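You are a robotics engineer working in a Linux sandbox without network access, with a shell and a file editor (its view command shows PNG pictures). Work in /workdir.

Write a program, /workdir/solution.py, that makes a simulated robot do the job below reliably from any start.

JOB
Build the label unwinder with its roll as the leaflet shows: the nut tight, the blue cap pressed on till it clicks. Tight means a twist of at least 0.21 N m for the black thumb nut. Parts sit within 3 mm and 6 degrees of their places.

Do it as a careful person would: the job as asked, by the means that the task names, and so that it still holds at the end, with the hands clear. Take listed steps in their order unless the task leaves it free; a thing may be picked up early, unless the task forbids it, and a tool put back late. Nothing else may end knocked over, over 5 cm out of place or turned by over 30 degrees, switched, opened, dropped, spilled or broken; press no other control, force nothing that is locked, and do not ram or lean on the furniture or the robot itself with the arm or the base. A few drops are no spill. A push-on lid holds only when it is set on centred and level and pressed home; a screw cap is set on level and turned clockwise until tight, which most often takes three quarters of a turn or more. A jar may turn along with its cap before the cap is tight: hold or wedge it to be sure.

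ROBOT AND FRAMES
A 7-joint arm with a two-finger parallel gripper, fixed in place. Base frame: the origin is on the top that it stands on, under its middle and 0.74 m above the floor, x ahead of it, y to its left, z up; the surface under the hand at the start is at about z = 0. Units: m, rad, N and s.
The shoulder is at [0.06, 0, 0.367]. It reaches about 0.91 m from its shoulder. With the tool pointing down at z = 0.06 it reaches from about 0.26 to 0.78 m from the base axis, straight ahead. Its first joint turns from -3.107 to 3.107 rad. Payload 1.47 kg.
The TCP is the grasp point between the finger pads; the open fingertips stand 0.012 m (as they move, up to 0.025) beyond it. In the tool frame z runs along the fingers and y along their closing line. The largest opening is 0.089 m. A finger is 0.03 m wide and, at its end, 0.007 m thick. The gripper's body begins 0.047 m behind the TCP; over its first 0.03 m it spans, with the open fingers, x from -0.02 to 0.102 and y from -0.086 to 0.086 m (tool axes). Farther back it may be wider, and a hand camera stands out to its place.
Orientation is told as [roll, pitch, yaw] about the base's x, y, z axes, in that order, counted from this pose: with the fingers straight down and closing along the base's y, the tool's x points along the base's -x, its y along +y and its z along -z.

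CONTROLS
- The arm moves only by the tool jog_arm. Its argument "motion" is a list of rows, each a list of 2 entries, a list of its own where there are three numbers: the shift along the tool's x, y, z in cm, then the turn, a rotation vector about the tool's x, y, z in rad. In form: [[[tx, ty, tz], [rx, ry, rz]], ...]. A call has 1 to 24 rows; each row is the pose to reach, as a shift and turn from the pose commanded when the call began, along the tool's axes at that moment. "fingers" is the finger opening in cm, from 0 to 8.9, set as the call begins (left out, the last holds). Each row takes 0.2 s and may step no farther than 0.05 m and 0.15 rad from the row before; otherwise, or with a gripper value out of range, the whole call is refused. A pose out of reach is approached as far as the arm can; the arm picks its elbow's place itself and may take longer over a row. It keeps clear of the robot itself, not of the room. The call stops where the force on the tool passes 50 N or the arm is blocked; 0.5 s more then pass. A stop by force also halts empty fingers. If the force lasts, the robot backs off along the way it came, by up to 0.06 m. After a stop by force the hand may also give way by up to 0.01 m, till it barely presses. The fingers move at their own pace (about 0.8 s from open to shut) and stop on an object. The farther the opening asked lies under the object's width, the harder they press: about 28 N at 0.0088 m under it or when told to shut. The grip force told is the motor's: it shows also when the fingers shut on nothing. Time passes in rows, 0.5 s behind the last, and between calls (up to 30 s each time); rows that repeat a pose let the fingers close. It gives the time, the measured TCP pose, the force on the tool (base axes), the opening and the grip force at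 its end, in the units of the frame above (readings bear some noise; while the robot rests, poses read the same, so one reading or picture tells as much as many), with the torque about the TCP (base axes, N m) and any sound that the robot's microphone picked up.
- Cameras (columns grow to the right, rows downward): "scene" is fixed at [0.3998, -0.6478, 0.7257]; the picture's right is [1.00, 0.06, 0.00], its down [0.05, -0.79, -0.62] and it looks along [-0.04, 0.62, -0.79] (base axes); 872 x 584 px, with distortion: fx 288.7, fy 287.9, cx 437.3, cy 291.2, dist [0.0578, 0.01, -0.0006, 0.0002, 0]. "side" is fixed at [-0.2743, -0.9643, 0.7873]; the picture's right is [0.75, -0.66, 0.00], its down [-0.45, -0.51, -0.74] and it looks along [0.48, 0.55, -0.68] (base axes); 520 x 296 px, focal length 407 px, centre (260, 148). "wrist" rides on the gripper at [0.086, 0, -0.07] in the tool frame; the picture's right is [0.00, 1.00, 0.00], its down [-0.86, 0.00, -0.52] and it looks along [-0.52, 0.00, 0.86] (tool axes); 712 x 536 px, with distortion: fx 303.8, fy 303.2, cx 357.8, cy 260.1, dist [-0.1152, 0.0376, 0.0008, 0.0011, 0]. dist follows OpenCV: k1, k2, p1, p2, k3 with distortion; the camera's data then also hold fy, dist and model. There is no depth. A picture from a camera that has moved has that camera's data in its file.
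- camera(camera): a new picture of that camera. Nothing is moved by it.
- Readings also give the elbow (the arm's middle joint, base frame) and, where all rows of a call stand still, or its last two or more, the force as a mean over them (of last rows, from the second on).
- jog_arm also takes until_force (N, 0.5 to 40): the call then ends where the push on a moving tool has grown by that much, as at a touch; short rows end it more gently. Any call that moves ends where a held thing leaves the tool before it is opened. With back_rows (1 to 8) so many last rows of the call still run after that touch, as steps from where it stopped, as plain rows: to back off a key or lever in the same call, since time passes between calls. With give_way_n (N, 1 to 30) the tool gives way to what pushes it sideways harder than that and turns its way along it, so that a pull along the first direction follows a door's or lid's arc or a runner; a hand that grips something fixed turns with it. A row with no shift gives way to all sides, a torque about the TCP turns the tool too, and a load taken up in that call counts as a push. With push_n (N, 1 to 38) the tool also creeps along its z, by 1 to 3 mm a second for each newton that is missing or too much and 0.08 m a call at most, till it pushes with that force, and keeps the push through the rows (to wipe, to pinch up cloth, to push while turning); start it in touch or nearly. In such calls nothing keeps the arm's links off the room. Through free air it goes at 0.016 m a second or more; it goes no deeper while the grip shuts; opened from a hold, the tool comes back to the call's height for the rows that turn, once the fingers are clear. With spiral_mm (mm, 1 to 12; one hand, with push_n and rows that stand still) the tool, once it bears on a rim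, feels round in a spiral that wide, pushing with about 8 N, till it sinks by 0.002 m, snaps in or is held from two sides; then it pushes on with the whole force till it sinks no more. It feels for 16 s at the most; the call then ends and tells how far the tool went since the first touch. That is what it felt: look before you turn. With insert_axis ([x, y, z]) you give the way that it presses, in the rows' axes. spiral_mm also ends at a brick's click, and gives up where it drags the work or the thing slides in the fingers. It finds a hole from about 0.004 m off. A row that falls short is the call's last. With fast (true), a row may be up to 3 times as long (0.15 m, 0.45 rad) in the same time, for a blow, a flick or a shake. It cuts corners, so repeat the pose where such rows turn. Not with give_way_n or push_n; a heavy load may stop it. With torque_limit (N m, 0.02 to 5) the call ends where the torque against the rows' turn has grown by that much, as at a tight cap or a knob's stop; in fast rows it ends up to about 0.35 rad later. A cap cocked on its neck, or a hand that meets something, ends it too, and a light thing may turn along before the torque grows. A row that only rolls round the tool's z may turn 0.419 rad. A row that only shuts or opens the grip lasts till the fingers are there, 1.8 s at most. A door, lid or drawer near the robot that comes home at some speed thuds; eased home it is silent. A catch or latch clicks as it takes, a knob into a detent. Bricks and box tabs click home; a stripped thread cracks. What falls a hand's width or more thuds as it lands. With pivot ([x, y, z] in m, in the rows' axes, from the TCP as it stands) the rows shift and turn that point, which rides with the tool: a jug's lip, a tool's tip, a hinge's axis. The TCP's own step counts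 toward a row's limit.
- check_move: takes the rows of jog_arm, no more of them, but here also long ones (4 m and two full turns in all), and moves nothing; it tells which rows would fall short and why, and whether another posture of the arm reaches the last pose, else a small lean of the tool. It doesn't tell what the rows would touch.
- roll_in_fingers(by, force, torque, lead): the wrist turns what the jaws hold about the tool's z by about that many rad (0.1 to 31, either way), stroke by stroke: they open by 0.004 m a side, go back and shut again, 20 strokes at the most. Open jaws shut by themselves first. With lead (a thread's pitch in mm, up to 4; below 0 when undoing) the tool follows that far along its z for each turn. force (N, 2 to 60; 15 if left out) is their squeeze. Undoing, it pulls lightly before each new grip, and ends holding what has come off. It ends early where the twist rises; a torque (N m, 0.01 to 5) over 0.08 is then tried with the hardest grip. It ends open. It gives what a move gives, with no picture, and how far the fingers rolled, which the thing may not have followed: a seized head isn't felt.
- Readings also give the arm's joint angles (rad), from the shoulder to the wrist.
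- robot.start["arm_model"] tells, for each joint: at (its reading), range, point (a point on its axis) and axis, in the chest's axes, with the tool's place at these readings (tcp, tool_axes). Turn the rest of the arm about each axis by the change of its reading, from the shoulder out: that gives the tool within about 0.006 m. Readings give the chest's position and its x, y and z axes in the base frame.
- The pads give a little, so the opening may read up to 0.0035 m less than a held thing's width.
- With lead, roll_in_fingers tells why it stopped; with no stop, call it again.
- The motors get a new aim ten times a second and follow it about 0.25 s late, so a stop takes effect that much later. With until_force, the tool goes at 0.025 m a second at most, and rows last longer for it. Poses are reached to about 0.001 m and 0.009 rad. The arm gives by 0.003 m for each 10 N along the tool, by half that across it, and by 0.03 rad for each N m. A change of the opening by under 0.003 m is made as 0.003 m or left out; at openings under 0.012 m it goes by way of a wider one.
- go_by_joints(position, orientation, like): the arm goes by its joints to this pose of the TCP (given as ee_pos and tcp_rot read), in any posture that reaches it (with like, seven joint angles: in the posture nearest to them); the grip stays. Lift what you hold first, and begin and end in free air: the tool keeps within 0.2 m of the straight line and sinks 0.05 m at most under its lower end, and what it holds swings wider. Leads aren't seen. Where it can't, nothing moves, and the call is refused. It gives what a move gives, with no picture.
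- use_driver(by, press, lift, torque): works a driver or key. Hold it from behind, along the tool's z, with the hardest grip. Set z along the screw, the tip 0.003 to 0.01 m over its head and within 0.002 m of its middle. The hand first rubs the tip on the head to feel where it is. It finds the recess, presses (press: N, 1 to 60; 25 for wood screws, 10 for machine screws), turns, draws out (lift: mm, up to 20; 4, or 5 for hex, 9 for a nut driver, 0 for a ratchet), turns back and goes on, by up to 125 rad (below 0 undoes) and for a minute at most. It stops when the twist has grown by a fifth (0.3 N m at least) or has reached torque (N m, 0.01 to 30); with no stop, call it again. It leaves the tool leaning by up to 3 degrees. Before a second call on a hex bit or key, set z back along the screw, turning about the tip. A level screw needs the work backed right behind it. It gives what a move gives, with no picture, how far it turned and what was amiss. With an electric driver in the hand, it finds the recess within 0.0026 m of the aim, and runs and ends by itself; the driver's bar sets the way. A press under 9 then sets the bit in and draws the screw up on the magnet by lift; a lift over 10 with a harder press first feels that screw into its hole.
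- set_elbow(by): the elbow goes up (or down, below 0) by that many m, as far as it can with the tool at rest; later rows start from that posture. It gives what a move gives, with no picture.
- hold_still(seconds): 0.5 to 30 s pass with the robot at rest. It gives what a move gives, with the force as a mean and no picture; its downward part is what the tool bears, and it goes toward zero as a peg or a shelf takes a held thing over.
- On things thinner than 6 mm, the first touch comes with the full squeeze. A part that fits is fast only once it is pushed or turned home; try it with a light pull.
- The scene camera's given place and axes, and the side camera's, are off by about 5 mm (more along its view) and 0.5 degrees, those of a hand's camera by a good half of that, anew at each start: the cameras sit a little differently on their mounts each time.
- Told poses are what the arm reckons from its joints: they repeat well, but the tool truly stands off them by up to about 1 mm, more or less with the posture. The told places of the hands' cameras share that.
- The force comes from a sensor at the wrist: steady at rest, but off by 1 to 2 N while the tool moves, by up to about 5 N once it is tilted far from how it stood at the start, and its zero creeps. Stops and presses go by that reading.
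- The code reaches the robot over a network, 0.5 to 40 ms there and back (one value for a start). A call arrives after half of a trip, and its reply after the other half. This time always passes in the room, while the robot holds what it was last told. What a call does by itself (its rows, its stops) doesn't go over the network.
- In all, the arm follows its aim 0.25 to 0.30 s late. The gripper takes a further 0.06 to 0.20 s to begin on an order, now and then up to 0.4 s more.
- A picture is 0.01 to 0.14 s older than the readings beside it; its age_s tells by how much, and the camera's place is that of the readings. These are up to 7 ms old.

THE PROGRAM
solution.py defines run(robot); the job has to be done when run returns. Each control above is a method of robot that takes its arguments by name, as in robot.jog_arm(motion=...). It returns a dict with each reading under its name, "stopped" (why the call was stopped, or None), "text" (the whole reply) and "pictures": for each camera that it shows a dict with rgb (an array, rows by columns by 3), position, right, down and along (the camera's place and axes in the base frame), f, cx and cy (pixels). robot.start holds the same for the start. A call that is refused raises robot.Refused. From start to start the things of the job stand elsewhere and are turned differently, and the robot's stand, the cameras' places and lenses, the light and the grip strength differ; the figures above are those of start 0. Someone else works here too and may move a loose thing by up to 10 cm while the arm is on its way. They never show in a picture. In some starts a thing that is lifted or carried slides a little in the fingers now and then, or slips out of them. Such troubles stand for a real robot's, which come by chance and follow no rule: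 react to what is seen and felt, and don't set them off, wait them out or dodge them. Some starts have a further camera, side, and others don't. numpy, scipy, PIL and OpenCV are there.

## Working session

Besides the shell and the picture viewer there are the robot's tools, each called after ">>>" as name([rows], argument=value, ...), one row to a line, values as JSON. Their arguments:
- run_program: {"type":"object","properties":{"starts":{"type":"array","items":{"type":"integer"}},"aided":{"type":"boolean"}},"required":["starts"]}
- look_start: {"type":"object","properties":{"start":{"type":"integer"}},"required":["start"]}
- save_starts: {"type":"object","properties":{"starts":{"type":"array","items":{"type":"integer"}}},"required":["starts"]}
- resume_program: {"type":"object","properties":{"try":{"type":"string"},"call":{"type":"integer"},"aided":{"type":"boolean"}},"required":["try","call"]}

Start 0 reads:
clock: 0.0
ee_pos: [0.0293, -0.4829, 0.3942]
tcp_rot: [0.0, -0.002, 0.0]
wrist_force: [0.0, 0.0, 0.0]
torque: [0.0, 0.0, 0.0]
width: 0.0889
grip_force: 0.0
joint angles: [-1.627, 0.016, -0.01, 1.829, 0.002, 1.297, 1.504]
elbow: [0.056, -0.057, 0.659]
chest position: [0.0001, -0.0, 0.3671]
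chest axes: [[1.0, 0.0004, 0.0], [-0.0004, 1.0, 0.0], [0.0, 0.0, 1.0]]
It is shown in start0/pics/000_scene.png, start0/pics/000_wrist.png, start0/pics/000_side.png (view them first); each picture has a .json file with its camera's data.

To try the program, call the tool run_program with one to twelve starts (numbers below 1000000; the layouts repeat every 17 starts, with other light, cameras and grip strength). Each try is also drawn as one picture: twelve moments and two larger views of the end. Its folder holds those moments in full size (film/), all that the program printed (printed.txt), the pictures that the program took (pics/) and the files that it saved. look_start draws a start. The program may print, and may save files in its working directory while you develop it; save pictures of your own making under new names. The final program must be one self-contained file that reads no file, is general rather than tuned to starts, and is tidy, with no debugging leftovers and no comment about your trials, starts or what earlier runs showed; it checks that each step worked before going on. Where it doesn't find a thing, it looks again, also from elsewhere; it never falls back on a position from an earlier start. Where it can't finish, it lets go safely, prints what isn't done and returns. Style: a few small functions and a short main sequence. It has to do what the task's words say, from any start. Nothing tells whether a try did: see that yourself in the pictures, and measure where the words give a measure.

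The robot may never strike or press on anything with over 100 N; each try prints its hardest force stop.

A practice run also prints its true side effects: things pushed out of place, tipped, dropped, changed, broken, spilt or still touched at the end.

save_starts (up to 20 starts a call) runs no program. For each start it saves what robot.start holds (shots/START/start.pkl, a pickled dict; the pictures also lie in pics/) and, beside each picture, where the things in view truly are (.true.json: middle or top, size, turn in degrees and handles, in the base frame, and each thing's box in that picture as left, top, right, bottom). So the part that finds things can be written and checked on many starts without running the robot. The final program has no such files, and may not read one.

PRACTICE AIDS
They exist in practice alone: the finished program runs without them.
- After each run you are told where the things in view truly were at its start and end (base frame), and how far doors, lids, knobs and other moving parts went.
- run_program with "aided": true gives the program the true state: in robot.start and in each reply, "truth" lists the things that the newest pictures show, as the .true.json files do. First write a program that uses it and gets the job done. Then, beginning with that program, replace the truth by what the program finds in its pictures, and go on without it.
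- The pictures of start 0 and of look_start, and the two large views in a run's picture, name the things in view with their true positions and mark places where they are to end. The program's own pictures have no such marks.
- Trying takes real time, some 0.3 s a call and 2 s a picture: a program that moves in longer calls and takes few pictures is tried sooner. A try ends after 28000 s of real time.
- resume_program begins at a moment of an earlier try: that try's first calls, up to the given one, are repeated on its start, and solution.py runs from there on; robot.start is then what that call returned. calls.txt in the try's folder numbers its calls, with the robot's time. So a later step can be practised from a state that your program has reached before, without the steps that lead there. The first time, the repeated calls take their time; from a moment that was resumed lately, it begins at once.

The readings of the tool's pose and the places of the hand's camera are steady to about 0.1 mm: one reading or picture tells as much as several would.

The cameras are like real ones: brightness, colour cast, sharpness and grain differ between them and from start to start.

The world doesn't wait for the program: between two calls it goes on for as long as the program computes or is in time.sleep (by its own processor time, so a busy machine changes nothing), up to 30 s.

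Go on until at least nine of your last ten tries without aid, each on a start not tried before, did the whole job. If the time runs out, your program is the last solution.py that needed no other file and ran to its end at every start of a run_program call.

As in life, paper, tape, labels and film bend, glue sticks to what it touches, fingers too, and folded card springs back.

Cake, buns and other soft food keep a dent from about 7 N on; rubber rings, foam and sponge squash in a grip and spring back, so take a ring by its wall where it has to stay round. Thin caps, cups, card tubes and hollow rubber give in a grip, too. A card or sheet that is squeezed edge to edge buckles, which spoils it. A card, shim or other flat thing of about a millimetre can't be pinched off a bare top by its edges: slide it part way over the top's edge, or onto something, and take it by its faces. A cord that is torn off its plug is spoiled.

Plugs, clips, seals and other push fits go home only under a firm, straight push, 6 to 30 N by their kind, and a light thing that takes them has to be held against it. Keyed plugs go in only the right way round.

```bash
cd /workdir; ls -laR . | head -50; for f in start0/pics/*.json; do echo $f; cat $f; echo; done; nproc; free -g; python3 -c "import cv2, scipy, numpy; print(cv2.__version__, scipy.__version__, numpy.__version__)"; pip list 2>/dev/null
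```

```text
.:
total 16
drwxr-xr-x  4 agent agent 4096 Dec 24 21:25 .
drwxr-xr-x 22 root  root  4096 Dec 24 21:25 ..
drwxr-xr-x  2 agent agent 4096 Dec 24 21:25 pics
drwxr-xr-x  3 agent agent 4096 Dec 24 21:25 start0

./pics:
total 8
drwxr-xr-x 2 agent agent 4096 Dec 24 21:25 .
drwxr-xr-x 4 agent agent 4096 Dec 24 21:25 ..

./start0:
total 12
drwxr-xr-x 3 agent agent 4096 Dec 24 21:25 .
drwxr-xr-x 4 agent agent 4096 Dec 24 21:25 ..
drwxr-xr-x 2 agent agent 4096 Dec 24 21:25 pics

./start0/pics:
total 1316
drwxr-xr-x 2 agent agent   4096 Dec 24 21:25 .
drwxr-xr-x 3 agent agent   4096 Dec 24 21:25 ..
-rw-r--r-- 1 agent agent    273 Jan  1  1970 000_scene.json
-rw-r--r-- 1 agent agent 588658 Jan  1  1970 000_scene.png
-rw-r--r-- 1 agent agent    200 Jan  1  1970 000_side.json
-rw-r--r-- 1 agent agent 222587 Jan  1  1970 000_side.png
-rw-r--r-- 1 agent agent    273 Jan  1  1970 000_wrist.json
-rw-r--r-- 1 agent agent 510247 Jan  1  1970 000_wrist.png
start0/pics/000_scene.json
{"position": [0.3998, -0.6478, 0.7257], "right": [0.9983, 0.0579, 0.0], "down": [0.0456, -0.7854, -0.6173], "along": [-0.0358, 0.6162, -0.7868], "f": 288.7, "cx": 437.3, "cy": 291.2, "fy": 287.9, "dist": [0.0578, 0.01, -0.0006, 0.0002, 0], "model": "radial", "age_s": 0.02}
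start0/pics/000_side.json
{"position": [-0.2743, -0.9643, 0.7873], "right": [0.7532, -0.6578, 0.0], "down": [-0.4456, -0.5102, -0.7357], "along": [0.4839, 0.5541, -0.6773], "f": 406.6, "cx": 260.0, "cy": 148.0, "age_s": 0.027}
start0/pics/000_wrist.json
{"position": [-0.0576, -0.484, 0.4639], "right": [-0.0018, 1.0, -0.0005], "down": [0.8547, 0.0017, 0.519], "along": [0.519, 0.0005, -0.8547], "f": 303.8, "cx": 357.8, "cy": 260.1, "fy": 303.2, "dist": [-0.1152, 0.0376, 0.0008, 0.0011, 0], "model": "radial", "age_s": 0.022}
2
               total        used        free      shared  buff/cache   available
Mem:               3           0           3           0           0           3
Swap:              0           0           0
4.12.0 1.16.1 2.3.5
```

View /workdir/start0/pics/000_scene.png

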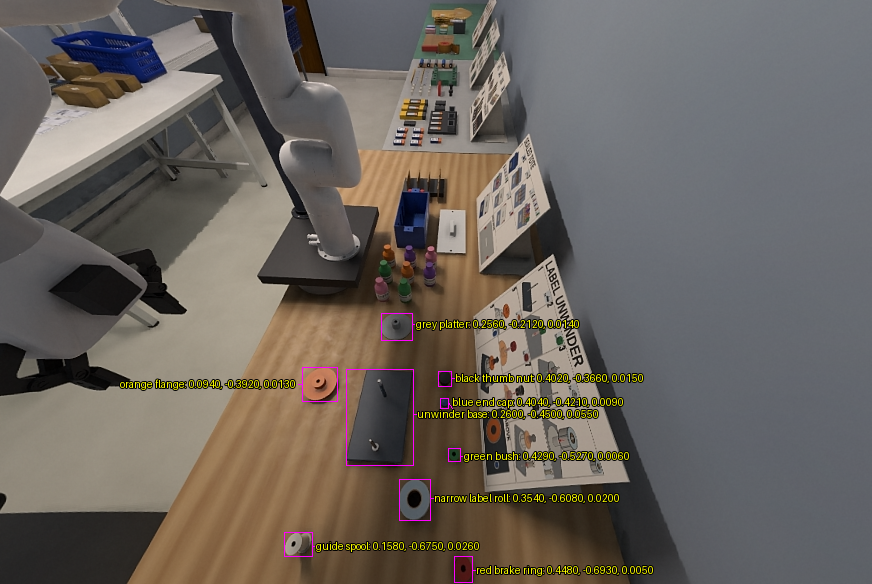

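View /workdir/start0/pics/000_wrist.png

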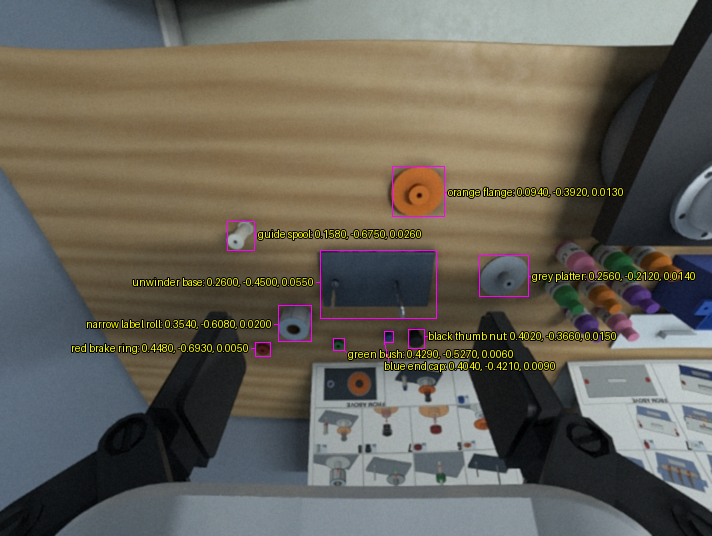

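View /workdir/start0/pics/000_side.png

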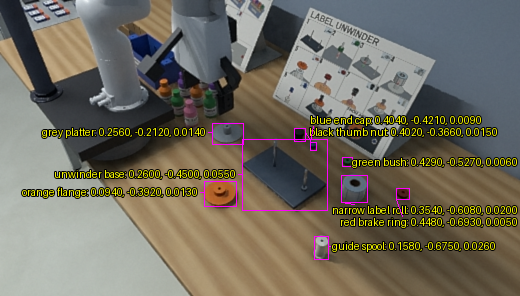

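>>> save_starts(starts=[0,1,2,3,4,5,6,7,8,9,10,11,12,13,14,15,16])

```text
shots/0: start.pkl, pics/000_scene.true.json, pics/000_wrist.true.json, pics/000_side.true.json
shots/1: start.pkl, pics/000_scene.true.json, pics/000_wrist.true.json, pics/000_side.true.json
shots/2: start.pkl, pics/000_scene.true.json, pics/000_wrist.true.json, pics/000_side.true.json
shots/3: start.pkl, pics/000_scene.true.json, pics/000_wrist.true.json, pics/000_side.true.json
shots/4: start.pkl, pics/000_scene.true.json, pics/000_wrist.true.json, pics/000_side.true.json
shots/5: start.pkl, pics/000_scene.true.json, pics/000_wrist.true.json, pics/000_side.true.json
shots/6: start.pkl, pics/000_scene.true.json, pics/000_wrist.true.json, pics/000_side.true.json
shots/7: start.pkl, pics/000_scene.true.json, pics/000_wrist.true.json, pics/000_side.true.json
shots/8: start.pkl, pics/000_scene.true.json, pics/000_wrist.true.json, pics/000_side.true.json
shots/9: start.pkl, pics/000_scene.true.json, pics/000_wrist.true.json, pics/000_side.true.json
shots/10: start.pkl, pics/000_scene.true.json, pics/000_wrist.true.json, pics/000_side.true.json
shots/11: start.pkl, pics/000_scene.true.json, pics/000_wrist.true.json, pics/000_side.true.json
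shots/12: start.pkl, pics/000_scene.true.json, pics/000_wrist.true.json, pics/000_side.true.json
shots/13: start.pkl, pics/000_scene.true.json, pics/000_wrist.true.json, pics/000_side.true.json
shots/14: start.pkl, pics/000_scene.true.json, pics/000_wrist.true.json, pics/000_side.true.json
shots/15: start.pkl, pics/000_scene.true.json, pics/000_wrist.true.json, pics/000_side.true.json
shots/16: start.pkl, pics/000_scene.true.json, pics/000_wrist.true.json, pics/000_side.true.json
```

```bash
cd /workdir; ls shots/0/pics; cat shots/0/pics/000_scene.true.json; echo; python3 -c "
import pickle
s=pickle.load(open('shots/0/start.pkl','rb'))
for k,v in s.items():
    if k=='pictures':
        for c,p in v.items(): print(c,{a:(b if a!='rgb' else b.shape) for a,b in p.items()})
    else: print(k,repr(v))
"
```

```text
000_scene.json
000_scene.png
000_scene.true.json
000_side.json
000_side.png
000_side.true.json
000_wrist.json
000_wrist.png
000_wrist.true.json
{"time_s": 0.0, "things": [{"name": "unwinder base", "centre": [0.26, -0.45, 0.055], "size": [0.2, 0.12, 0.11], "yaw": -90.0, "tilt": 0, "foot_top_z": [0.0, 0.11], "box": [346, 369, 413, 465]}, {"name": "green bush", "centre": [0.429, -0.527, 0.006], "size": [0.024, 0.024, 0.012], "yaw": -171.0, "tilt": 0, "foot_top_z": [0.0, 0.012], "box": [448, 448, 460, 461]}, {"name": "grey platter", "centre": [0.256, -0.212, 0.014], "size": [0.09, 0.09, 0.028], "yaw": 70.0, "tilt": 0, "foot_top_z": [0.0, 0.028], "box": [381, 313, 412, 340]}, {"name": "narrow label roll", "centre": [0.354, -0.608, 0.02], "size": [0.058, 0.058, 0.04], "yaw": -87.0, "tilt": 0, "foot_top_z": [0.0, 0.04], "box": [399, 479, 430, 520]}, {"name": "orange flange", "centre": [0.094, -0.392, 0.013], "size": [0.08, 0.08, 0.026], "yaw": -77.0, "tilt": 0, "foot_top_z":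 [0.0, 0.026], "box": [302, 367, 337, 401]}, {"name": "red brake ring", "centre": [0.448, -0.693, 0.005], "size": [0.03, 0.03, 0.01], "yaw": 156.0, "tilt": 0, "foot_top_z": [0.0, 0.01], "box": [454, 556, 472, 582]}, {"name": "guide spool", "centre": [0.158, -0.675, 0.026], "size": [0.026, 0.026, 0.052], "yaw": -83.0, "tilt": 0, "foot_top_z": [0.0, 0.052], "box": [284, 532, 312, 556]}, {"name": "black thumb nut", "centre": [0.402, -0.366, 0.015], "size": [0.031, 0.031, 0.029], "yaw": 85.0, "tilt": 0, "foot_top_z": [0.0, 0.029], "box": [438, 371, 451, 386]}, {"name": "blue end cap", "centre": [0.404, -0.421, 0.009], "size": [0.018, 0.018, 0.017], "yaw": 110.0, "tilt": 0, "foot_top_z": [0.0, 0.017], "box": [440, 398, 448, 408]}]}
stopped None
text 'clock: 0.0\nee_pos: [0.0293, -0.4829, 0.3942]\ntcp_rot: [0.0, -0.002, 0.0]\nwrist_force: [0.0, 0.0, 0.0]\ntorque: [0.0, 0.0, 0.0]\nwidth: 0.0889\ngrip_force: 0.0\njoint angles: [-1.627, 0.016, -0.01, 1.829, 0.002, 1.297, 1.504]\nelbow: [0.056, -0.057, 0.659]\nchest position: [0.0001, -0.0, 0.3671]\nchest axes: [[1.0, 0.0004, 0.0], [-0.0004, 1.0, 0.0], [0.0, 0.0, 1.0]]'
clock 0.0
ee_pos [0.0293, -0.4829, 0.3942]
tcp_rot [0.0, -0.002, 0.0]
wrist_force [0.0, 0.0, 0.0]
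torque [0.0, 0.0, 0.0]
width 0.0889
grip_force 0.0
joint angles [-1.627, 0.016, -0.01, 1.829, 0.002, 1.297, 1.504]
elbow [0.056, -0.057, 0.659]
chest position [0.0001, -0.0, 0.3671]
chest axes [[1.0, 0.0004, 0.0], [-0.0004, 1.0, 0.0], [0.0, 0.0, 1.0]]
scene {'position': array([ 0.3998, -0.6478,  0.7257]), 'right': array([0.9983, 0.0579, 0.    ]), 'down': array([ 0.0456, -0.7854, -0.6173]), 'along': array([-0.0358,  0.6162, -0.7868]), 'f': 288.7, 'cx': 437.3, 'cy': 291.2, 'fy': 287.9, 'dist': array([ 0.0578,  0.01  , -0.0006,  0.0002,  0.    ]), 'model': 'radial', 'age_s': 0.02, 'rgb': (584, 872, 3)}
wrist {'position': array([-0.0576, -0.484 ,  0.4639]), 'right': array([-1.8e-03,  1.0e+00, -5.0e-04]), 'down': array([0.8547, 0.0017, 0.519 ]), 'along': array([ 5.190e-01,  5.000e-04, -8.547e-01]), 'f': 303.8, 'cx': 357.8, 'cy': 260.1, 'fy': 303.2, 'dist': array([-0.1152,  0.0376,  0.0008,  0.0011,  0.    ]), 'model': 'radial', 'age_s': 0.022, 'rgb': (536, 712, 3)}
side {'position': array([-0.2743, -0.9643,  0.7873]), 'right': array([ 0.7532, -0.6578,  0.    ]), 'down': array([-0.4456, -0.5102, -0.7357]), 'along': array([ 0.4839,  0.5541, -0.6773]), 'f': 406.6, 'cx': 260.0, 'cy': 148.0, 'age_s': 0.027, 'rgb': (296, 520, 3)}
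arm_model {'at': [-1.62612, 0.01623, -0.00977, 1.82876, 0.00244, 1.29678, 1.50482], 'range': [[-3.05433, 3.05433], [-2.02458, 2.05949], [-3.05433, 3.05433], [-0.05236, 3.15905], [-3.05433, 3.05433], [-1.65806, 3.10669], [-3.05433, 3.05433]], 'point': [[0.06, 0.0, 0.0], [0.06, 0.0, 0.0], [0.0597, -0.0047, 0.293], [0.0563, -0.0571, 0.2921], [0.0335, -0.4071, 0.274], [0.0335, -0.4071, 0.274], [0.0288, -0.4829, 0.177]], 'axis': [[0.0, 0.0, 1.0], [0.9985, -0.0552, 0.0], [-0.0009, -0.0162, 0.9999], [0.9979, -0.0649, -0.0002], [-0.0626, -0.9606, -0.2707], [0.9978, -0.0656, 0.0021], [0.0021, -0.0001, -1.0]], 'slides': [False, False, False, False, False, False, False], 'tcp': [0.0291, -0.4829, 0.0272], 'tool_axes': [[-1.0, -0.0003, -0.0021], [-0.0003, 1.0, -0.0001], [0.0021, -0.0001, -1.0]]}
```

```bash
cd /workdir; python3 -c "
import pickle,json
for i in range(17):
    s=pickle.load(open(f'shots/{i}/start.pkl','rb'))
    print('==',i,s['ee_pos'],s['tcp_rot'],s['joint angles'],s['chest position'],list(s['pictures']), s['pictures']['scene']['position'], s['pictures']['scene']['f'],s['pictures']['wrist']['f'])
    T={}
    for c in ('scene','wrist','side'):
        try:
            for t in json.load(open(f'shots/{i}/pics/000_{c}.true.json'))['things']: T.setdefault(t['name'],t)
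        except Exception as e: pass
    for n,t in T.items(): print('   ',n,t['centre'],t['size'],t['yaw'],t['tilt'],t['foot_top_z'])
"
python3 -c "
from PIL import Image
for cam in ('scene','wrist'):
  for g in range(2):
    ims=[Image.open(f'/workdir/shots/{i}/pics/000_{cam}.png') for i in range(g*9,min(17,g*9+9))]
    w,h=ims[0].size
    M=Image.new('RGB',(w*3,h*3))
    for k,im in enumerate(ims): M.paste(im,((k%3)*w,(k//3)*h))
    M.resize((w*3*3//4,h*3*3//4)).save(f'/workdir/pics/m_{cam}{g}.png')
"
```

```text
== 0 [0.0293, -0.4829, 0.3942] [0.0, -0.002, 0.0] [-1.627, 0.016, -0.01, 1.829, 0.002, 1.297, 1.504] [0.0001, -0.0, 0.3671] ['scene', 'wrist', 'side'] [ 0.3998 -0.6478  0.7257] 288.7 303.8
    unwinder base [0.26, -0.45, 0.055] [0.2, 0.12, 0.11] -90.0 0 [0.0, 0.11]
    green bush [0.429, -0.527, 0.006] [0.024, 0.024, 0.012] -171.0 0 [0.0, 0.012]
    grey platter [0.256, -0.212, 0.014] [0.09, 0.09, 0.028] 70.0 0 [0.0, 0.028]
    narrow label roll [0.354, -0.608, 0.02] [0.058, 0.058, 0.04] -87.0 0 [0.0, 0.04]
    orange flange [0.094, -0.392, 0.013] [0.08, 0.08, 0.026] -77.0 0 [0.0, 0.026]
    red brake ring [0.448, -0.693, 0.005] [0.03, 0.03, 0.01] 156.0 0 [0.0, 0.01]
    guide spool [0.158, -0.675, 0.026] [0.026, 0.026, 0.052] -83.0 0 [0.0, 0.052]
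    black thumb nut [0.402, -0.366, 0.015] [0.031, 0.031, 0.029] 85.0 0 [0.0, 0.029]
    blue end cap [0.404, -0.421, 0.009] [0.018, 0.018, 0.017] 110.0 0 [0.0, 0.017]
== 1 [0.4106, -0.2136, 0.329] [0.0, 0.0, 0.0] [-0.679, -0.197, 0.124, 2.244, 0.028, 1.093, 2.573] [0.0, -0.0001, 0.3669] ['scene', 'wrist', 'side'] [ 0.0518 -0.6495  0.7255] 339.8 303.8
    unwinder base [0.181, -0.744, 0.055] [0.2, 0.12, 0.11] 123.0 0 [0.0, 0.11]
    green bush [0.403, -0.564, 0.006] [0.024, 0.024, 0.012] -28.0 0 [0.0, 0.012]
    grey platter [0.204, -0.25, 0.014] [0.09, 0.09, 0.028] 92.0 0 [0.0, 0.028]
    narrow label roll [0.294, -0.548, 0.02] [0.058, 0.058, 0.04] -88.0 0 [0.0, 0.04]
    orange flange [0.382, -0.333, 0.013] [0.08, 0.08, 0.026] -8.0 0 [0.0, 0.026]
    red brake ring [0.437, -0.45, 0.005] [0.03, 0.03, 0.01] -74.0 0 [0.0, 0.01]
    guide spool [0.229, -0.456, 0.026] [0.026, 0.026, 0.052] 12.0 0 [0.0, 0.052]
    black thumb nut [0.286, -0.436, 0.015] [0.031, 0.031, 0.029] -51.0 0 [0.0, 0.029]
    blue end cap [0.179, -0.512, 0.009] [0.018, 0.018, 0.017] 105.0 0 [0.0, 0.017]
    purple bottle [0.34, -0.09, 0.044] [0.038, 0.038, 0.087] 85.0 0 [0.0, 0.087]
    green bottle [0.27, -0.16, 0.044] [0.038, 0.038, 0.087] 35.0 0 [0.0, 0.087]
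    orange bottle [0.27, -0.09, 0.044] [0.038, 0.038, 0.087] 10.0 0 [0.0, 0.087]
    pink bottle [0.34, -0.02, 0.044] [0.038, 0.038, 0.087] 60.0 0 [0.0, 0.087]
== 2 [0.4558, -0.0769, 0.2934] [0.002, 0.0, 0.0] [-1.74, -0.946, 1.246, 2.26, 0.897, 1.4, 2.239] [0.0001, 0.0, 0.3672] ['scene', 'wrist', 'side'] [0.2203 0.4973 0.5663] 406.9 303.8
    unwinder base [0.482, 0.081, 0.055] [0.2, 0.12, 0.11] 35.0 0 [0.0, 0.11]
    green bush [0.583, 0.269, 0.006] [0.024, 0.024, 0.012] 126.0 0 [0.0, 0.012]
    grey platter [0.682, 0.156, 0.014] [0.09, 0.09, 0.028] -119.0 0 [0.0, 0.028]
    narrow label roll [0.328, -0.02, 0.02] [0.058, 0.058, 0.04] 45.0 0 [0.0, 0.04]
    orange flange [0.547, -0.061, 0.013] [0.08, 0.08, 0.026] 131.0 0 [0.0, 0.026]
    red brake ring [0.299, 0.221, 0.005] [0.03, 0.03, 0.01] 10.0 0 [0.0, 0.01]
    guide spool [0.376, -0.093, 0.026] [0.026, 0.026, 0.052] -97.0 0 [0.0, 0.052]
    black thumb nut [0.415, -0.179, 0.015] [0.031, 0.031, 0.029] -167.0 0 [0.0, 0.029]
    blue end cap [0.353, 0.132, 0.009] [0.018, 0.018, 0.017] 178.0 0 [0.0, 0.017]
    unwinder leaflet [0.701, -0.134, 0.133] [0.42, 0.193, 0.265] -135.0 0 [0.0, 0.265]
== 3 [0.2305, 0.3131, 0.3696] [-0.002, 0.002, -0.004] [0.962, -0.41, 0.094, 2.316, 0.04, 1.236, -2.103] [-0.0001, -0.0002, 0.367] ['scene', 'wrist', 'side'] [0.4003 0.648  0.7256] 444.2 303.8
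    unwinder base [0.4, 0.14, 0.055] [0.2, 0.12, 0.11] 180.0 0 [0.0, 0.11]
    green bush [0.58, 0.19, 0.006] [0.024, 0.024, 0.012] 44.0 0 [0.0, 0.012]
    grey platter [0.588, 0.044, 0.014] [0.09, 0.09, 0.028] 9.0 0 [0.0, 0.028]
    narrow label roll [0.163, 0.102, 0.02] [0.058, 0.058, 0.04] -6.0 0 [0.0, 0.04]
    orange flange [0.433, 0.297, 0.013] [0.08, 0.08, 0.026] 13.0 0 [0.0, 0.026]
    red brake ring [0.254, 0.096, 0.005] [0.03, 0.03, 0.01] -88.0 0 [0.0, 0.01]
    guide spool [0.281, 0.303, 0.026] [0.026, 0.026, 0.052] -11.0 0 [0.0, 0.052]
    black thumb nut [0.239, -0.031, 0.015] [0.031, 0.031, 0.029] -66.0 0 [0.0, 0.029]
    blue end cap [0.326, 0.243, 0.009] [0.018, 0.018, 0.017] -175.0 0 [0.0, 0.017]
== 4 [0.2229, -0.2977, 0.3848] [-0.002, 0.0, 0.0] [-1.176, -0.478, 0.087, 2.327, 0.042, 1.292, 2.032] [-0.0002, -0.0, 0.3669] ['scene', 'wrist', 'side'] [ 0.2197 -0.6475  0.566 ] 321.3 303.8
    unwinder base [0.267, -0.254, 0.055] [0.2, 0.12, 0.11] -94.0 0 [0.0, 0.11]
    green bush [0.243, -0.072, 0.006] [0.024, 0.024, 0.012] -93.0 0 [0.0, 0.012]
    grey platter [0.387, -0.059, 0.014] [0.09, 0.09, 0.028] -25.0 0 [0.0, 0.028]
    narrow label roll [0.483, -0.466, 0.02] [0.058, 0.058, 0.04] 89.0 0 [0.0, 0.04]
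    orange flange [0.408, -0.242, 0.013] [0.08, 0.08, 0.026] -122.0 0 [0.0, 0.026]
    red brake ring [0.11, -0.449, 0.005] [0.03, 0.03, 0.01] 37.0 0 [0.0, 0.01]
    guide spool [0.283, -0.498, 0.026] [0.026, 0.026, 0.052] -68.0 0 [0.0, 0.052]
    black thumb nut [0.097, -0.245, 0.015] [0.031, 0.031, 0.029] 165.0 0 [0.0, 0.029]
    blue end cap [0.157, -0.281, 0.009] [0.018, 0.018, 0.017] 113.0 0 [0.0, 0.017]
== 5 [0.2942, -0.2641, 0.3408] [0.0, 0.0, 0.002] [-0.935, -0.407, 0.08, 2.398, 0.035, 1.15, 2.265] [0.0001, 0.0001, 0.3671] ['scene', 'wrist', 'side'] [ 0.0519 -0.499   0.5657] 331.7 303.8
    unwinder base [0.281, -0.386, 0.055] [0.2, 0.12, 0.11] 92.0 0 [0.0, 0.11]
    green bush [0.255, -0.186, 0.006] [0.024, 0.024, 0.012] -84.0 0 [0.0, 0.012]
    grey platter [0.404, -0.186, 0.014] [0.09, 0.09, 0.028] -115.0 0 [0.0, 0.028]
    narrow label roll [0.41, -0.533, 0.02] [0.058, 0.058, 0.04] -167.0 0 [0.0, 0.04]
    orange flange [0.415, -0.406, 0.013] [0.08, 0.08, 0.026] -175.0 0 [0.0, 0.026]
    red brake ring [0.219, -0.236, 0.005] [0.03, 0.03, 0.01] 22.0 0 [0.0, 0.01]
    guide spool [0.279, -0.58, 0.026] [0.026, 0.026, 0.052] -117.0 0 [0.0, 0.052]
    black thumb nut [0.394, -0.314, 0.015] [0.031, 0.031, 0.029] -179.0 0 [0.0, 0.029]
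    blue end cap [0.212, -0.744, 0.009] [0.018, 0.018, 0.017] 88.0 0 [0.0, 0.017]
    green bottle [0.27, -0.06, 0.044] [0.038, 0.038, 0.087] 35.0 0 [0.0, 0.087]
    pink bottle [0.2, -0.06, 0.044] [0.038, 0.038, 0.087] -40.0 0 [0.0, 0.087]
    unwinder leaflet [0.593, -0.392, 0.133] [0.42, 0.193, 0.265] -89.0 0 [0.0, 0.265]
    orange bottle [0.27, 0.01, 0.044] [0.038, 0.038, 0.087] 10.0 0 [0.0, 0.087]
    purple bottle [0.34, 0.01, 0.044] [0.038, 0.038, 0.087] 85.0 0 [0.0, 0.087]
== 6 [0.4248, -0.1836, 0.3911] [0.0, 0.0, 0.0] [-0.88, -0.257, 0.368, 2.103, 0.096, 1.279, 2.592] [0.0001, 0.0, 0.3671] ['scene', 'wrist', 'side'] [ 0.3993 -0.6476  0.5699] 278.5 303.8
    unwinder base [0.188, -0.379, 0.055] [0.2, 0.12, 0.11] 166.0 0 [0.0, 0.11]
    green bush [0.464, -0.388, 0.006] [0.024, 0.024, 0.012] -171.0 0 [0.0, 0.012]
    grey platter [0.395, -0.152, 0.014] [0.09, 0.09, 0.028] -66.0 0 [0.0, 0.028]
    narrow label roll [0.334, -0.528, 0.02] [0.058, 0.058, 0.04] -146.0 0 [0.0, 0.04]
    orange flange [0.384, -0.333, 0.013] [0.08, 0.08, 0.026] -84.0 0 [0.0, 0.026]
    red brake ring [0.453, -0.52, 0.005] [0.03, 0.03, 0.01] -3.0 0 [0.0, 0.01]
    guide spool [0.364, -0.411, 0.026] [0.026, 0.026, 0.052] 179.0 0 [0.0, 0.052]
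    black thumb nut [0.233, -0.674, 0.015] [0.031, 0.031, 0.029] -2.0 0 [0.0, 0.029]
    blue end cap [0.008, -0.651, 0.009] [0.018, 0.018, 0.017] 166.0 0 [0.0, 0.017]
    green bottle [0.27, -0.06, 0.044] [0.038, 0.038, 0.087] 35.0 0 [0.0, 0.087]
    purple bottle [0.34, 0.01, 0.044] [0.038, 0.038, 0.087] 85.0 0 [0.0, 0.087]
    unwinder leaflet [0.605, -0.42, 0.133] [0.42, 0.193, 0.265] -89.0 0 [0.0, 0.265]
    orange bottle [0.27, 0.01, 0.044] [0.038, 0.038, 0.087] 10.0 0 [0.0, 0.087]
    pink bottle [0.2, -0.06, 0.044] [0.038, 0.038, 0.087] -40.0 0 [0.0, 0.087]
== 7 [0.415, -0.2043, 0.3306] [0.0, 0.002, 0.0] [-0.654, -0.201, 0.126, 2.243, 0.028, 1.1, 2.597] [-0.0001, -0.0001, 0.3672] ['scene', 'wrist', 'side'] [0.0507 0.6477 0.7259] 344.0 303.8
    unwinder base [0.41, 0.2, 0.055] [0.2, 0.12, 0.11] 137.0 0 [0.0, 0.11]
    green bush [0.542, 0.111, 0.006] [0.024, 0.024, 0.012] 7.0 0 [0.0, 0.012]
    grey platter [0.557, 0.298, 0.014] [0.09, 0.09, 0.028] -161.0 0 [0.0, 0.028]
    narrow label roll [0.302, -0.004, 0.02] [0.058, 0.058, 0.04] 97.0 0 [0.0, 0.04]
    orange flange [0.668, 0.215, 0.013] [0.08, 0.08, 0.026] -27.0 0 [0.0, 0.026]
    red brake ring [0.456, -0.044, 0.005] [0.03, 0.03, 0.01] 113.0 0 [0.0, 0.01]
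    guide spool [0.531, 0.0, 0.026] [0.026, 0.026, 0.052] 159.0 0 [0.0, 0.052]
    black thumb nut [0.476, -0.133, 0.015] [0.031, 0.031, 0.029] 62.0 0 [0.0, 0.029]
    blue end cap [0.567, 0.062, 0.009] [0.018, 0.018, 0.017] -51.0 0 [0.0, 0.017]
    unwinder leaflet [0.681, -0.162, 0.133] [0.42, 0.193, 0.265] -132.0 0 [0.0, 0.265]
== 8 [0.2559, -0.2502, 0.335] [0.002, 0.002, 0.003] [-1.011, -0.532, 0.091, 2.508, 0.051, 1.166, 2.185] [0.0001, -0.0, 0.3672] ['scene', 'wrist', 'side'] [ 0.4006 -0.6478  0.5658] 278.5 303.8
    unwinder base [0.177, -0.276, 0.055] [0.2, 0.12, 0.11] 32.0 0 [0.0, 0.11]
    green bush [0.14, -0.45, 0.006] [0.024, 0.024, 0.012] 126.0 0 [0.0, 0.012]
    grey platter [0.388, -0.105, 0.014] [0.09, 0.09, 0.028] 57.0 0 [0.0, 0.028]
    narrow label roll [0.383, -0.626, 0.02] [0.058, 0.058, 0.04] 18.0 0 [0.0, 0.04]
    orange flange [0.368, -0.315, 0.013] [0.08, 0.08, 0.026] 16.0 0 [0.0, 0.026]
    red brake ring [0.32, -0.435, 0.005] [0.03, 0.03, 0.01] -99.0 0 [0.0, 0.01]
    guide spool [0.356, -0.542, 0.026] [0.026, 0.026, 0.052] -143.0 0 [0.0, 0.052]
    black thumb nut [0.384, -0.415, 0.015] [0.031, 0.031, 0.029] 41.0 0 [0.0, 0.029]
    blue end cap [0.215, -0.497, 0.009] [0.018, 0.018, 0.017] -93.0 0 [0.0, 0.017]
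    green bottle [0.27, -0.01, 0.044] [0.038, 0.038, 0.087] 35.0 0 [0.0, 0.087]
    pink bottle [0.2, -0.01, 0.044] [0.038, 0.038, 0.087] -40.0 0 [0.0, 0.087]
    unwinder leaflet [0.596, -0.286, 0.133] [0.42, 0.193, 0.265] -94.0 0 [0.0, 0.265]
    orange bottle [0.27, 0.06, 0.044] [0.038, 0.038, 0.087] 10.0 0 [0.0, 0.087]
    purple bottle [0.34, 0.06, 0.044] [0.038, 0.038, 0.087] 85.0 0 [0.0, 0.087]
== 9 [0.3458, -0.356, 0.3262] [0.002, 0.002, 0.002] [-0.918, -0.038, 0.023, 2.086, 0.0, 1.094, 2.244] [0.0, 0.0001, 0.3668] ['scene', 'wrist', 'side'] [0.3982 0.4975 0.5668] 394.7 303.8
    unwinder base [0.275, -0.46, 0.055] [0.2, 0.12, 0.11] -78.0 0 [0.0, 0.11]
    green bush [0.394, -0.364, 0.006] [0.024, 0.024, 0.012] -94.0 0 [0.0, 0.012]
    grey platter [0.327, -0.271, 0.014] [0.09, 0.09, 0.028] -98.0 0 [0.0, 0.028]
    narrow label roll [0.269, -0.699, 0.02] [0.058, 0.058, 0.04] 92.0 0 [0.0, 0.04]
    orange flange [0.121, -0.436, 0.013] [0.08, 0.08, 0.026] -85.0 0 [0.0, 0.026]
    red brake ring [0.084, -0.359, 0.005] [0.03, 0.03, 0.01] 175.0 0 [0.0, 0.01]
    guide spool [0.372, -0.695, 0.026] [0.026, 0.026, 0.052] -140.0 0 [0.0, 0.052]
    black thumb nut [0.405, -0.456, 0.015] [0.031, 0.031, 0.029] 28.0 0 [0.0, 0.029]
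    blue end cap [0.151, -0.598, 0.009] [0.018, 0.018, 0.017] -121.0 0 [0.0, 0.017]
    unwinder leaflet [0.593, -0.435, 0.133] [0.42, 0.193, 0.265] -85.0 0 [0.0, 0.265]
    green bottle [0.27, -0.11, 0.044] [0.038, 0.038, 0.087] 35.0 0 [0.0, 0.087]
    pink bottle [0.2, -0.11, 0.044] [0.038, 0.038, 0.087] -40.0 0 [0.0, 0.087]
    purple bottle [0.34, -0.04, 0.044] [0.038, 0.038, 0.087] 85.0 0 [0.0, 0.087]
    orange bottle [0.27, -0.04, 0.044] [0.038, 0.038, 0.087] 10.0 0 [0.0, 0.087]
== 10 [0.5019, 0.0322, 0.3121] [0.0, 0.0, 0.0] [-1.473, 0.67, 1.784, 2.121, -0.689, 1.269, -2.534] [-0.0, 0.0001, 0.3673] ['scene', 'wrist', 'side'] [ 0.051  -0.6479  0.7259] 390.6 303.8
    unwinder base [0.3, -0.332, 0.055] [0.2, 0.12, 0.11] -74.0 0 [0.0, 0.11]
    green bush [0.446, -0.344, 0.006] [0.024, 0.024, 0.012] -107.0 0 [0.0, 0.012]
    grey platter [0.487, -0.137, 0.014] [0.09, 0.09, 0.028] 16.0 0 [0.0, 0.028]
    narrow label roll [0.267, -0.519, 0.02] [0.058, 0.058, 0.04] -33.0 0 [0.0, 0.04]
    orange flange [0.091, -0.318, 0.013] [0.08, 0.08, 0.026] -93.0 0 [0.0, 0.026]
    red brake ring [0.3, -0.623, 0.005] [0.03, 0.03, 0.01] -108.0 0 [0.0, 0.01]
    guide spool [0.363, -0.177, 0.026] [0.026, 0.026, 0.052] 7.0 0 [0.0, 0.052]
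    black thumb nut [0.136, -0.459, 0.015] [0.031, 0.031, 0.029] 126.0 0 [0.0, 0.029]
    blue end cap [0.436, -0.409, 0.009] [0.018, 0.018, 0.017] -174.0 0 [0.0, 0.017]
    purple bottle [0.34, 0.06, 0.044] [0.038, 0.038, 0.087] 85.0 0 [0.0, 0.087]
    pink bottle [0.34, 0.13, 0.044] [0.038, 0.038, 0.087] 60.0 0 [0.0, 0.087]
    orange bottle [0.27, 0.06, 0.044] [0.038, 0.038, 0.087] 10.0 0 [0.0, 0.087]
    green bottle [0.27, -0.01, 0.044] [0.038, 0.038, 0.087] 35.0 0 [0.0, 0.087]
    tote leaflet [0.599, 0.32, 0.133] [0.42, 0.193, 0.265] -90.0 0 [0.0, 0.265]
== 11 [0.3321, -0.4092, 0.3141] [0.0, 0.0, 0.002] [-0.946, 0.086, -0.04, 1.977, 0.003, 1.08, 2.152] [-0.0, -0.0002, 0.3672] ['scene', 'wrist', 'side'] [ 0.0514 -0.5005  0.5694] 332.0 303.8
    unwinder base [0.211, -0.357, 0.055] [0.2, 0.12, 0.11] -18.0 0 [0.0, 0.11]
    green bush [0.396, -0.1, 0.006] [0.024, 0.024, 0.012] -166.0 0 [0.0, 0.012]
    grey platter [0.251, -0.176, 0.014] [0.09, 0.09, 0.028] 138.0 0 [0.0, 0.028]
    narrow label roll [0.09, -0.65, 0.02] [0.058, 0.058, 0.04] -92.0 0 [0.0, 0.04]
    orange flange [0.419, -0.342, 0.013] [0.08, 0.08, 0.026] -62.0 0 [0.0, 0.026]
    red brake ring [0.27, -0.546, 0.005] [0.03, 0.03, 0.01] 157.0 0 [0.0, 0.01]
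    guide spool [0.338, -0.574, 0.026] [0.026, 0.026, 0.052] 140.0 0 [0.0, 0.052]
    black thumb nut [0.273, -0.488, 0.015] [0.031, 0.031, 0.029] -48.0 0 [0.0, 0.029]
    blue end cap [0.25, -0.605, 0.009] [0.018, 0.018, 0.017] -145.0 0 [0.0, 0.017]
    unwinder leaflet [0.615, -0.359, 0.133] [0.42, 0.193, 0.265] -90.0 0 [0.0, 0.265]
== 12 [0.0884, 0.3872, 0.295] [0.0, 0.0, 0.0] [1.431, -0.234, 0.063, 2.384, 0.017, 0.993, -1.658] [-0.0, 0.0, 0.367] ['scene', 'wrist', 'side'] [0.2205 0.648  0.5656] 444.8 303.8
    unwinder base [0.26, 0.3, 0.055] [0.2, 0.12, 0.11] -90.0 0 [0.0, 0.11]
    green bush [0.137, 0.277, 0.006] [0.024, 0.024, 0.012] -61.0 0 [0.0, 0.012]
    grey platter [0.254, 0.508, 0.014] [0.09, 0.09, 0.028] 169.0 0 [0.0, 0.028]
    narrow label roll [0.123, 0.35, 0.02] [0.058, 0.058, 0.04] -148.0 0 [0.0, 0.04]
    orange flange [0.417, 0.216, 0.013] [0.08, 0.08, 0.026] -113.0 0 [0.0, 0.026]
    red brake ring [0.427, 0.096, 0.005] [0.03, 0.03, 0.01] 172.0 0 [0.0, 0.01]
    guide spool [0.325, 0.144, 0.026] [0.026, 0.026, 0.052] 41.0 0 [0.0, 0.052]
    black thumb nut [0.228, 0.148, 0.015] [0.031, 0.031, 0.029] -148.0 0 [0.0, 0.029]
    blue end cap [0.424, 0.376, 0.009] [0.018, 0.018, 0.017] -149.0 0 [0.0, 0.017]
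    pink bottle [0.2, 0.64, 0.044] [0.038, 0.038, 0.087] -40.0 0 [0.0, 0.087]
    green bottle [0.27, 0.64, 0.044] [0.038, 0.038, 0.087] 35.0 0 [0.0, 0.087]
== 13 [0.4396, 0.1294, 0.3179] [0.0, -0.001, 0.0] [1.655, -0.62, -1.141, 2.264, -0.595, 1.23, -2.323] [-0.0001, -0.0001, 0.3671] ['scene', 'wrist', 'side'] [0.2222 0.4992 0.5659] 337.9 303.8
    unwinder base [0.489, 0.102, 0.055] [0.2, 0.12, 0.11] -134.0 0 [0.0, 0.11]
    green bush [0.351, 0.116, 0.006] [0.024, 0.024, 0.012] 19.0 0 [0.0, 0.012]
    grey platter [0.706, 0.158, 0.014] [0.09, 0.09, 0.028] 75.0 0 [0.0, 0.028]
    narrow label roll [0.237, 0.18, 0.02] [0.058, 0.058, 0.04] -77.0 0 [0.0, 0.04]
    orange flange [0.592, -0.004, 0.013] [0.08, 0.08, 0.026] 176.0 0 [0.0, 0.026]
    red brake ring [0.256, 0.021, 0.005] [0.03, 0.03, 0.01] 153.0 0 [0.0, 0.01]
    guide spool [0.443, 0.207, 0.026] [0.026, 0.026, 0.052] 124.0 0 [0.0, 0.052]
    black thumb nut [0.407, -0.113, 0.015] [0.031, 0.031, 0.029] -165.0 0 [0.0, 0.029]
    blue end cap [0.356, 0.011, 0.009] [0.018, 0.018, 0.017] 138.0 0 [0.0, 0.017]
    pink bottle [0.665, 0.382, 0.044] [0.038, 0.038, 0.087] -85.0 0 [0.0, 0.087]
    unwinder leaflet [0.696, -0.152, 0.133] [0.42, 0.193, 0.265] -137.0 0 [0.0, 0.265]
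    green bottle [0.714, 0.332, 0.044] [0.038, 0.038, 0.087] -10.0 0 [0.0, 0.087]
== 14 [0.1456, 0.4371, 0.3494] [0.0, 0.0, 0.0] [1.257, -0.096, 0.117, 2.08, 0.012, 1.155, -1.775] [0.0002, -0.0001, 0.367] ['scene', 'wrist', 'side'] [0.2192 0.6476 0.726 ] 328.9 303.8
    unwinder base [0.4, 0.24, 0.055] [0.2, 0.12, 0.11] 180.0 0 [0.0, 0.11]
    green bush [0.513, 0.046, 0.006] [0.024, 0.024, 0.012] -39.0 0 [0.0, 0.012]
    grey platter [0.599, 0.179, 0.014] [0.09, 0.09, 0.028] 130.0 0 [0.0, 0.028]
    narrow label roll [0.209, 0.277, 0.02] [0.058, 0.058, 0.04] 160.0 0 [0.0, 0.04]
    orange flange [0.442, 0.404, 0.013] [0.08, 0.08, 0.026] -49.0 0 [0.0, 0.026]
    red brake ring [0.428, 0.128, 0.005] [0.03, 0.03, 0.01] 69.0 0 [0.0, 0.01]
    guide spool [0.352, 0.365, 0.026] [0.026, 0.026, 0.052] -68.0 0 [0.0, 0.052]
    black thumb nut [0.389, 0.071, 0.015] [0.031, 0.031, 0.029] -51.0 0 [0.0, 0.029]
    blue end cap [0.327, 0.081, 0.009] [0.018, 0.018, 0.017] 52.0 0 [0.0, 0.017]
== 15 [0.3694, 0.0708, 0.3875] [0.0, 0.0, 0.002] [0.88, -0.651, -0.499, 2.363, -0.3, 1.375, -2.613] [0.0001, 0.0, 0.3672] ['scene', 'wrist', 'side'] [0.053  0.6473 0.5647] 306.1 303.8
    unwinder base [0.153, 0.422, 0.055] [0.2, 0.12, 0.11] 73.0 0 [0.0, 0.11]
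    green bush [0.184, 0.588, 0.006] [0.024, 0.024, 0.012] 180.0 0 [0.0, 0.012]
    grey platter [0.374, 0.599, 0.014] [0.09, 0.09, 0.028] 62.0 0 [0.0, 0.028]
    narrow label roll [0.276, 0.15, 0.02] [0.058, 0.058, 0.04] -75.0 0 [0.0, 0.04]
    orange flange [0.297, 0.454, 0.013] [0.08, 0.08, 0.026] -88.0 0 [0.0, 0.026]
    red brake ring [0.433, 0.242, 0.005] [0.03, 0.03, 0.01] -160.0 0 [0.0, 0.01]
    guide spool [0.369, 0.378, 0.026] [0.026, 0.026, 0.052] -95.0 0 [0.0, 0.052]
    black thumb nut [0.198, 0.101, 0.015] [0.031, 0.031, 0.029] 73.0 0 [0.0, 0.029]
    blue end cap [0.408, 0.309, 0.009] [0.018, 0.018, 0.017] -109.0 0 [0.0, 0.017]
== 16 [-0.0417, -0.4075, 0.3931] [0.0, 0.0, 0.0] [-1.894, -0.199, 0.072, 2.061, 0.014, 1.278, 1.314] [-0.0001, 0.0001, 0.3671] ['scene', 'wrist', 'side'] [ 0.0511 -0.6488  0.7254] 328.9 303.8
    unwinder base [0.187, -0.487, 0.055] [0.2, 0.12, 0.11] -38.0 0 [0.0, 0.11]
    green bush [0.178, -0.262, 0.006] [0.024, 0.024, 0.012] -120.0 0 [0.0, 0.012]
    grey platter [0.419, -0.252, 0.014] [0.09, 0.09, 0.028] -73.0 0 [0.0, 0.028]
    narrow label roll [0.185, -0.697, 0.02] [0.058, 0.058, 0.04] -116.0 0 [0.0, 0.04]
    orange flange [0.372, -0.38, 0.013] [0.08, 0.08, 0.026] 15.0 0 [0.0, 0.026]
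    red brake ring [0.424, -0.489, 0.005] [0.03, 0.03, 0.01] 9.0 0 [0.0, 0.01]
    guide spool [0.218, -0.774, 0.026] [0.026, 0.026, 0.052] 154.0 0 [0.0, 0.052]
    black thumb nut [0.353, -0.5, 0.015] [0.031, 0.031, 0.029] -28.0 0 [0.0, 0.029]
    blue end cap [0.352, -0.648, 0.009] [0.018, 0.018, 0.017] -151.0 0 [0.0, 0.017]
```

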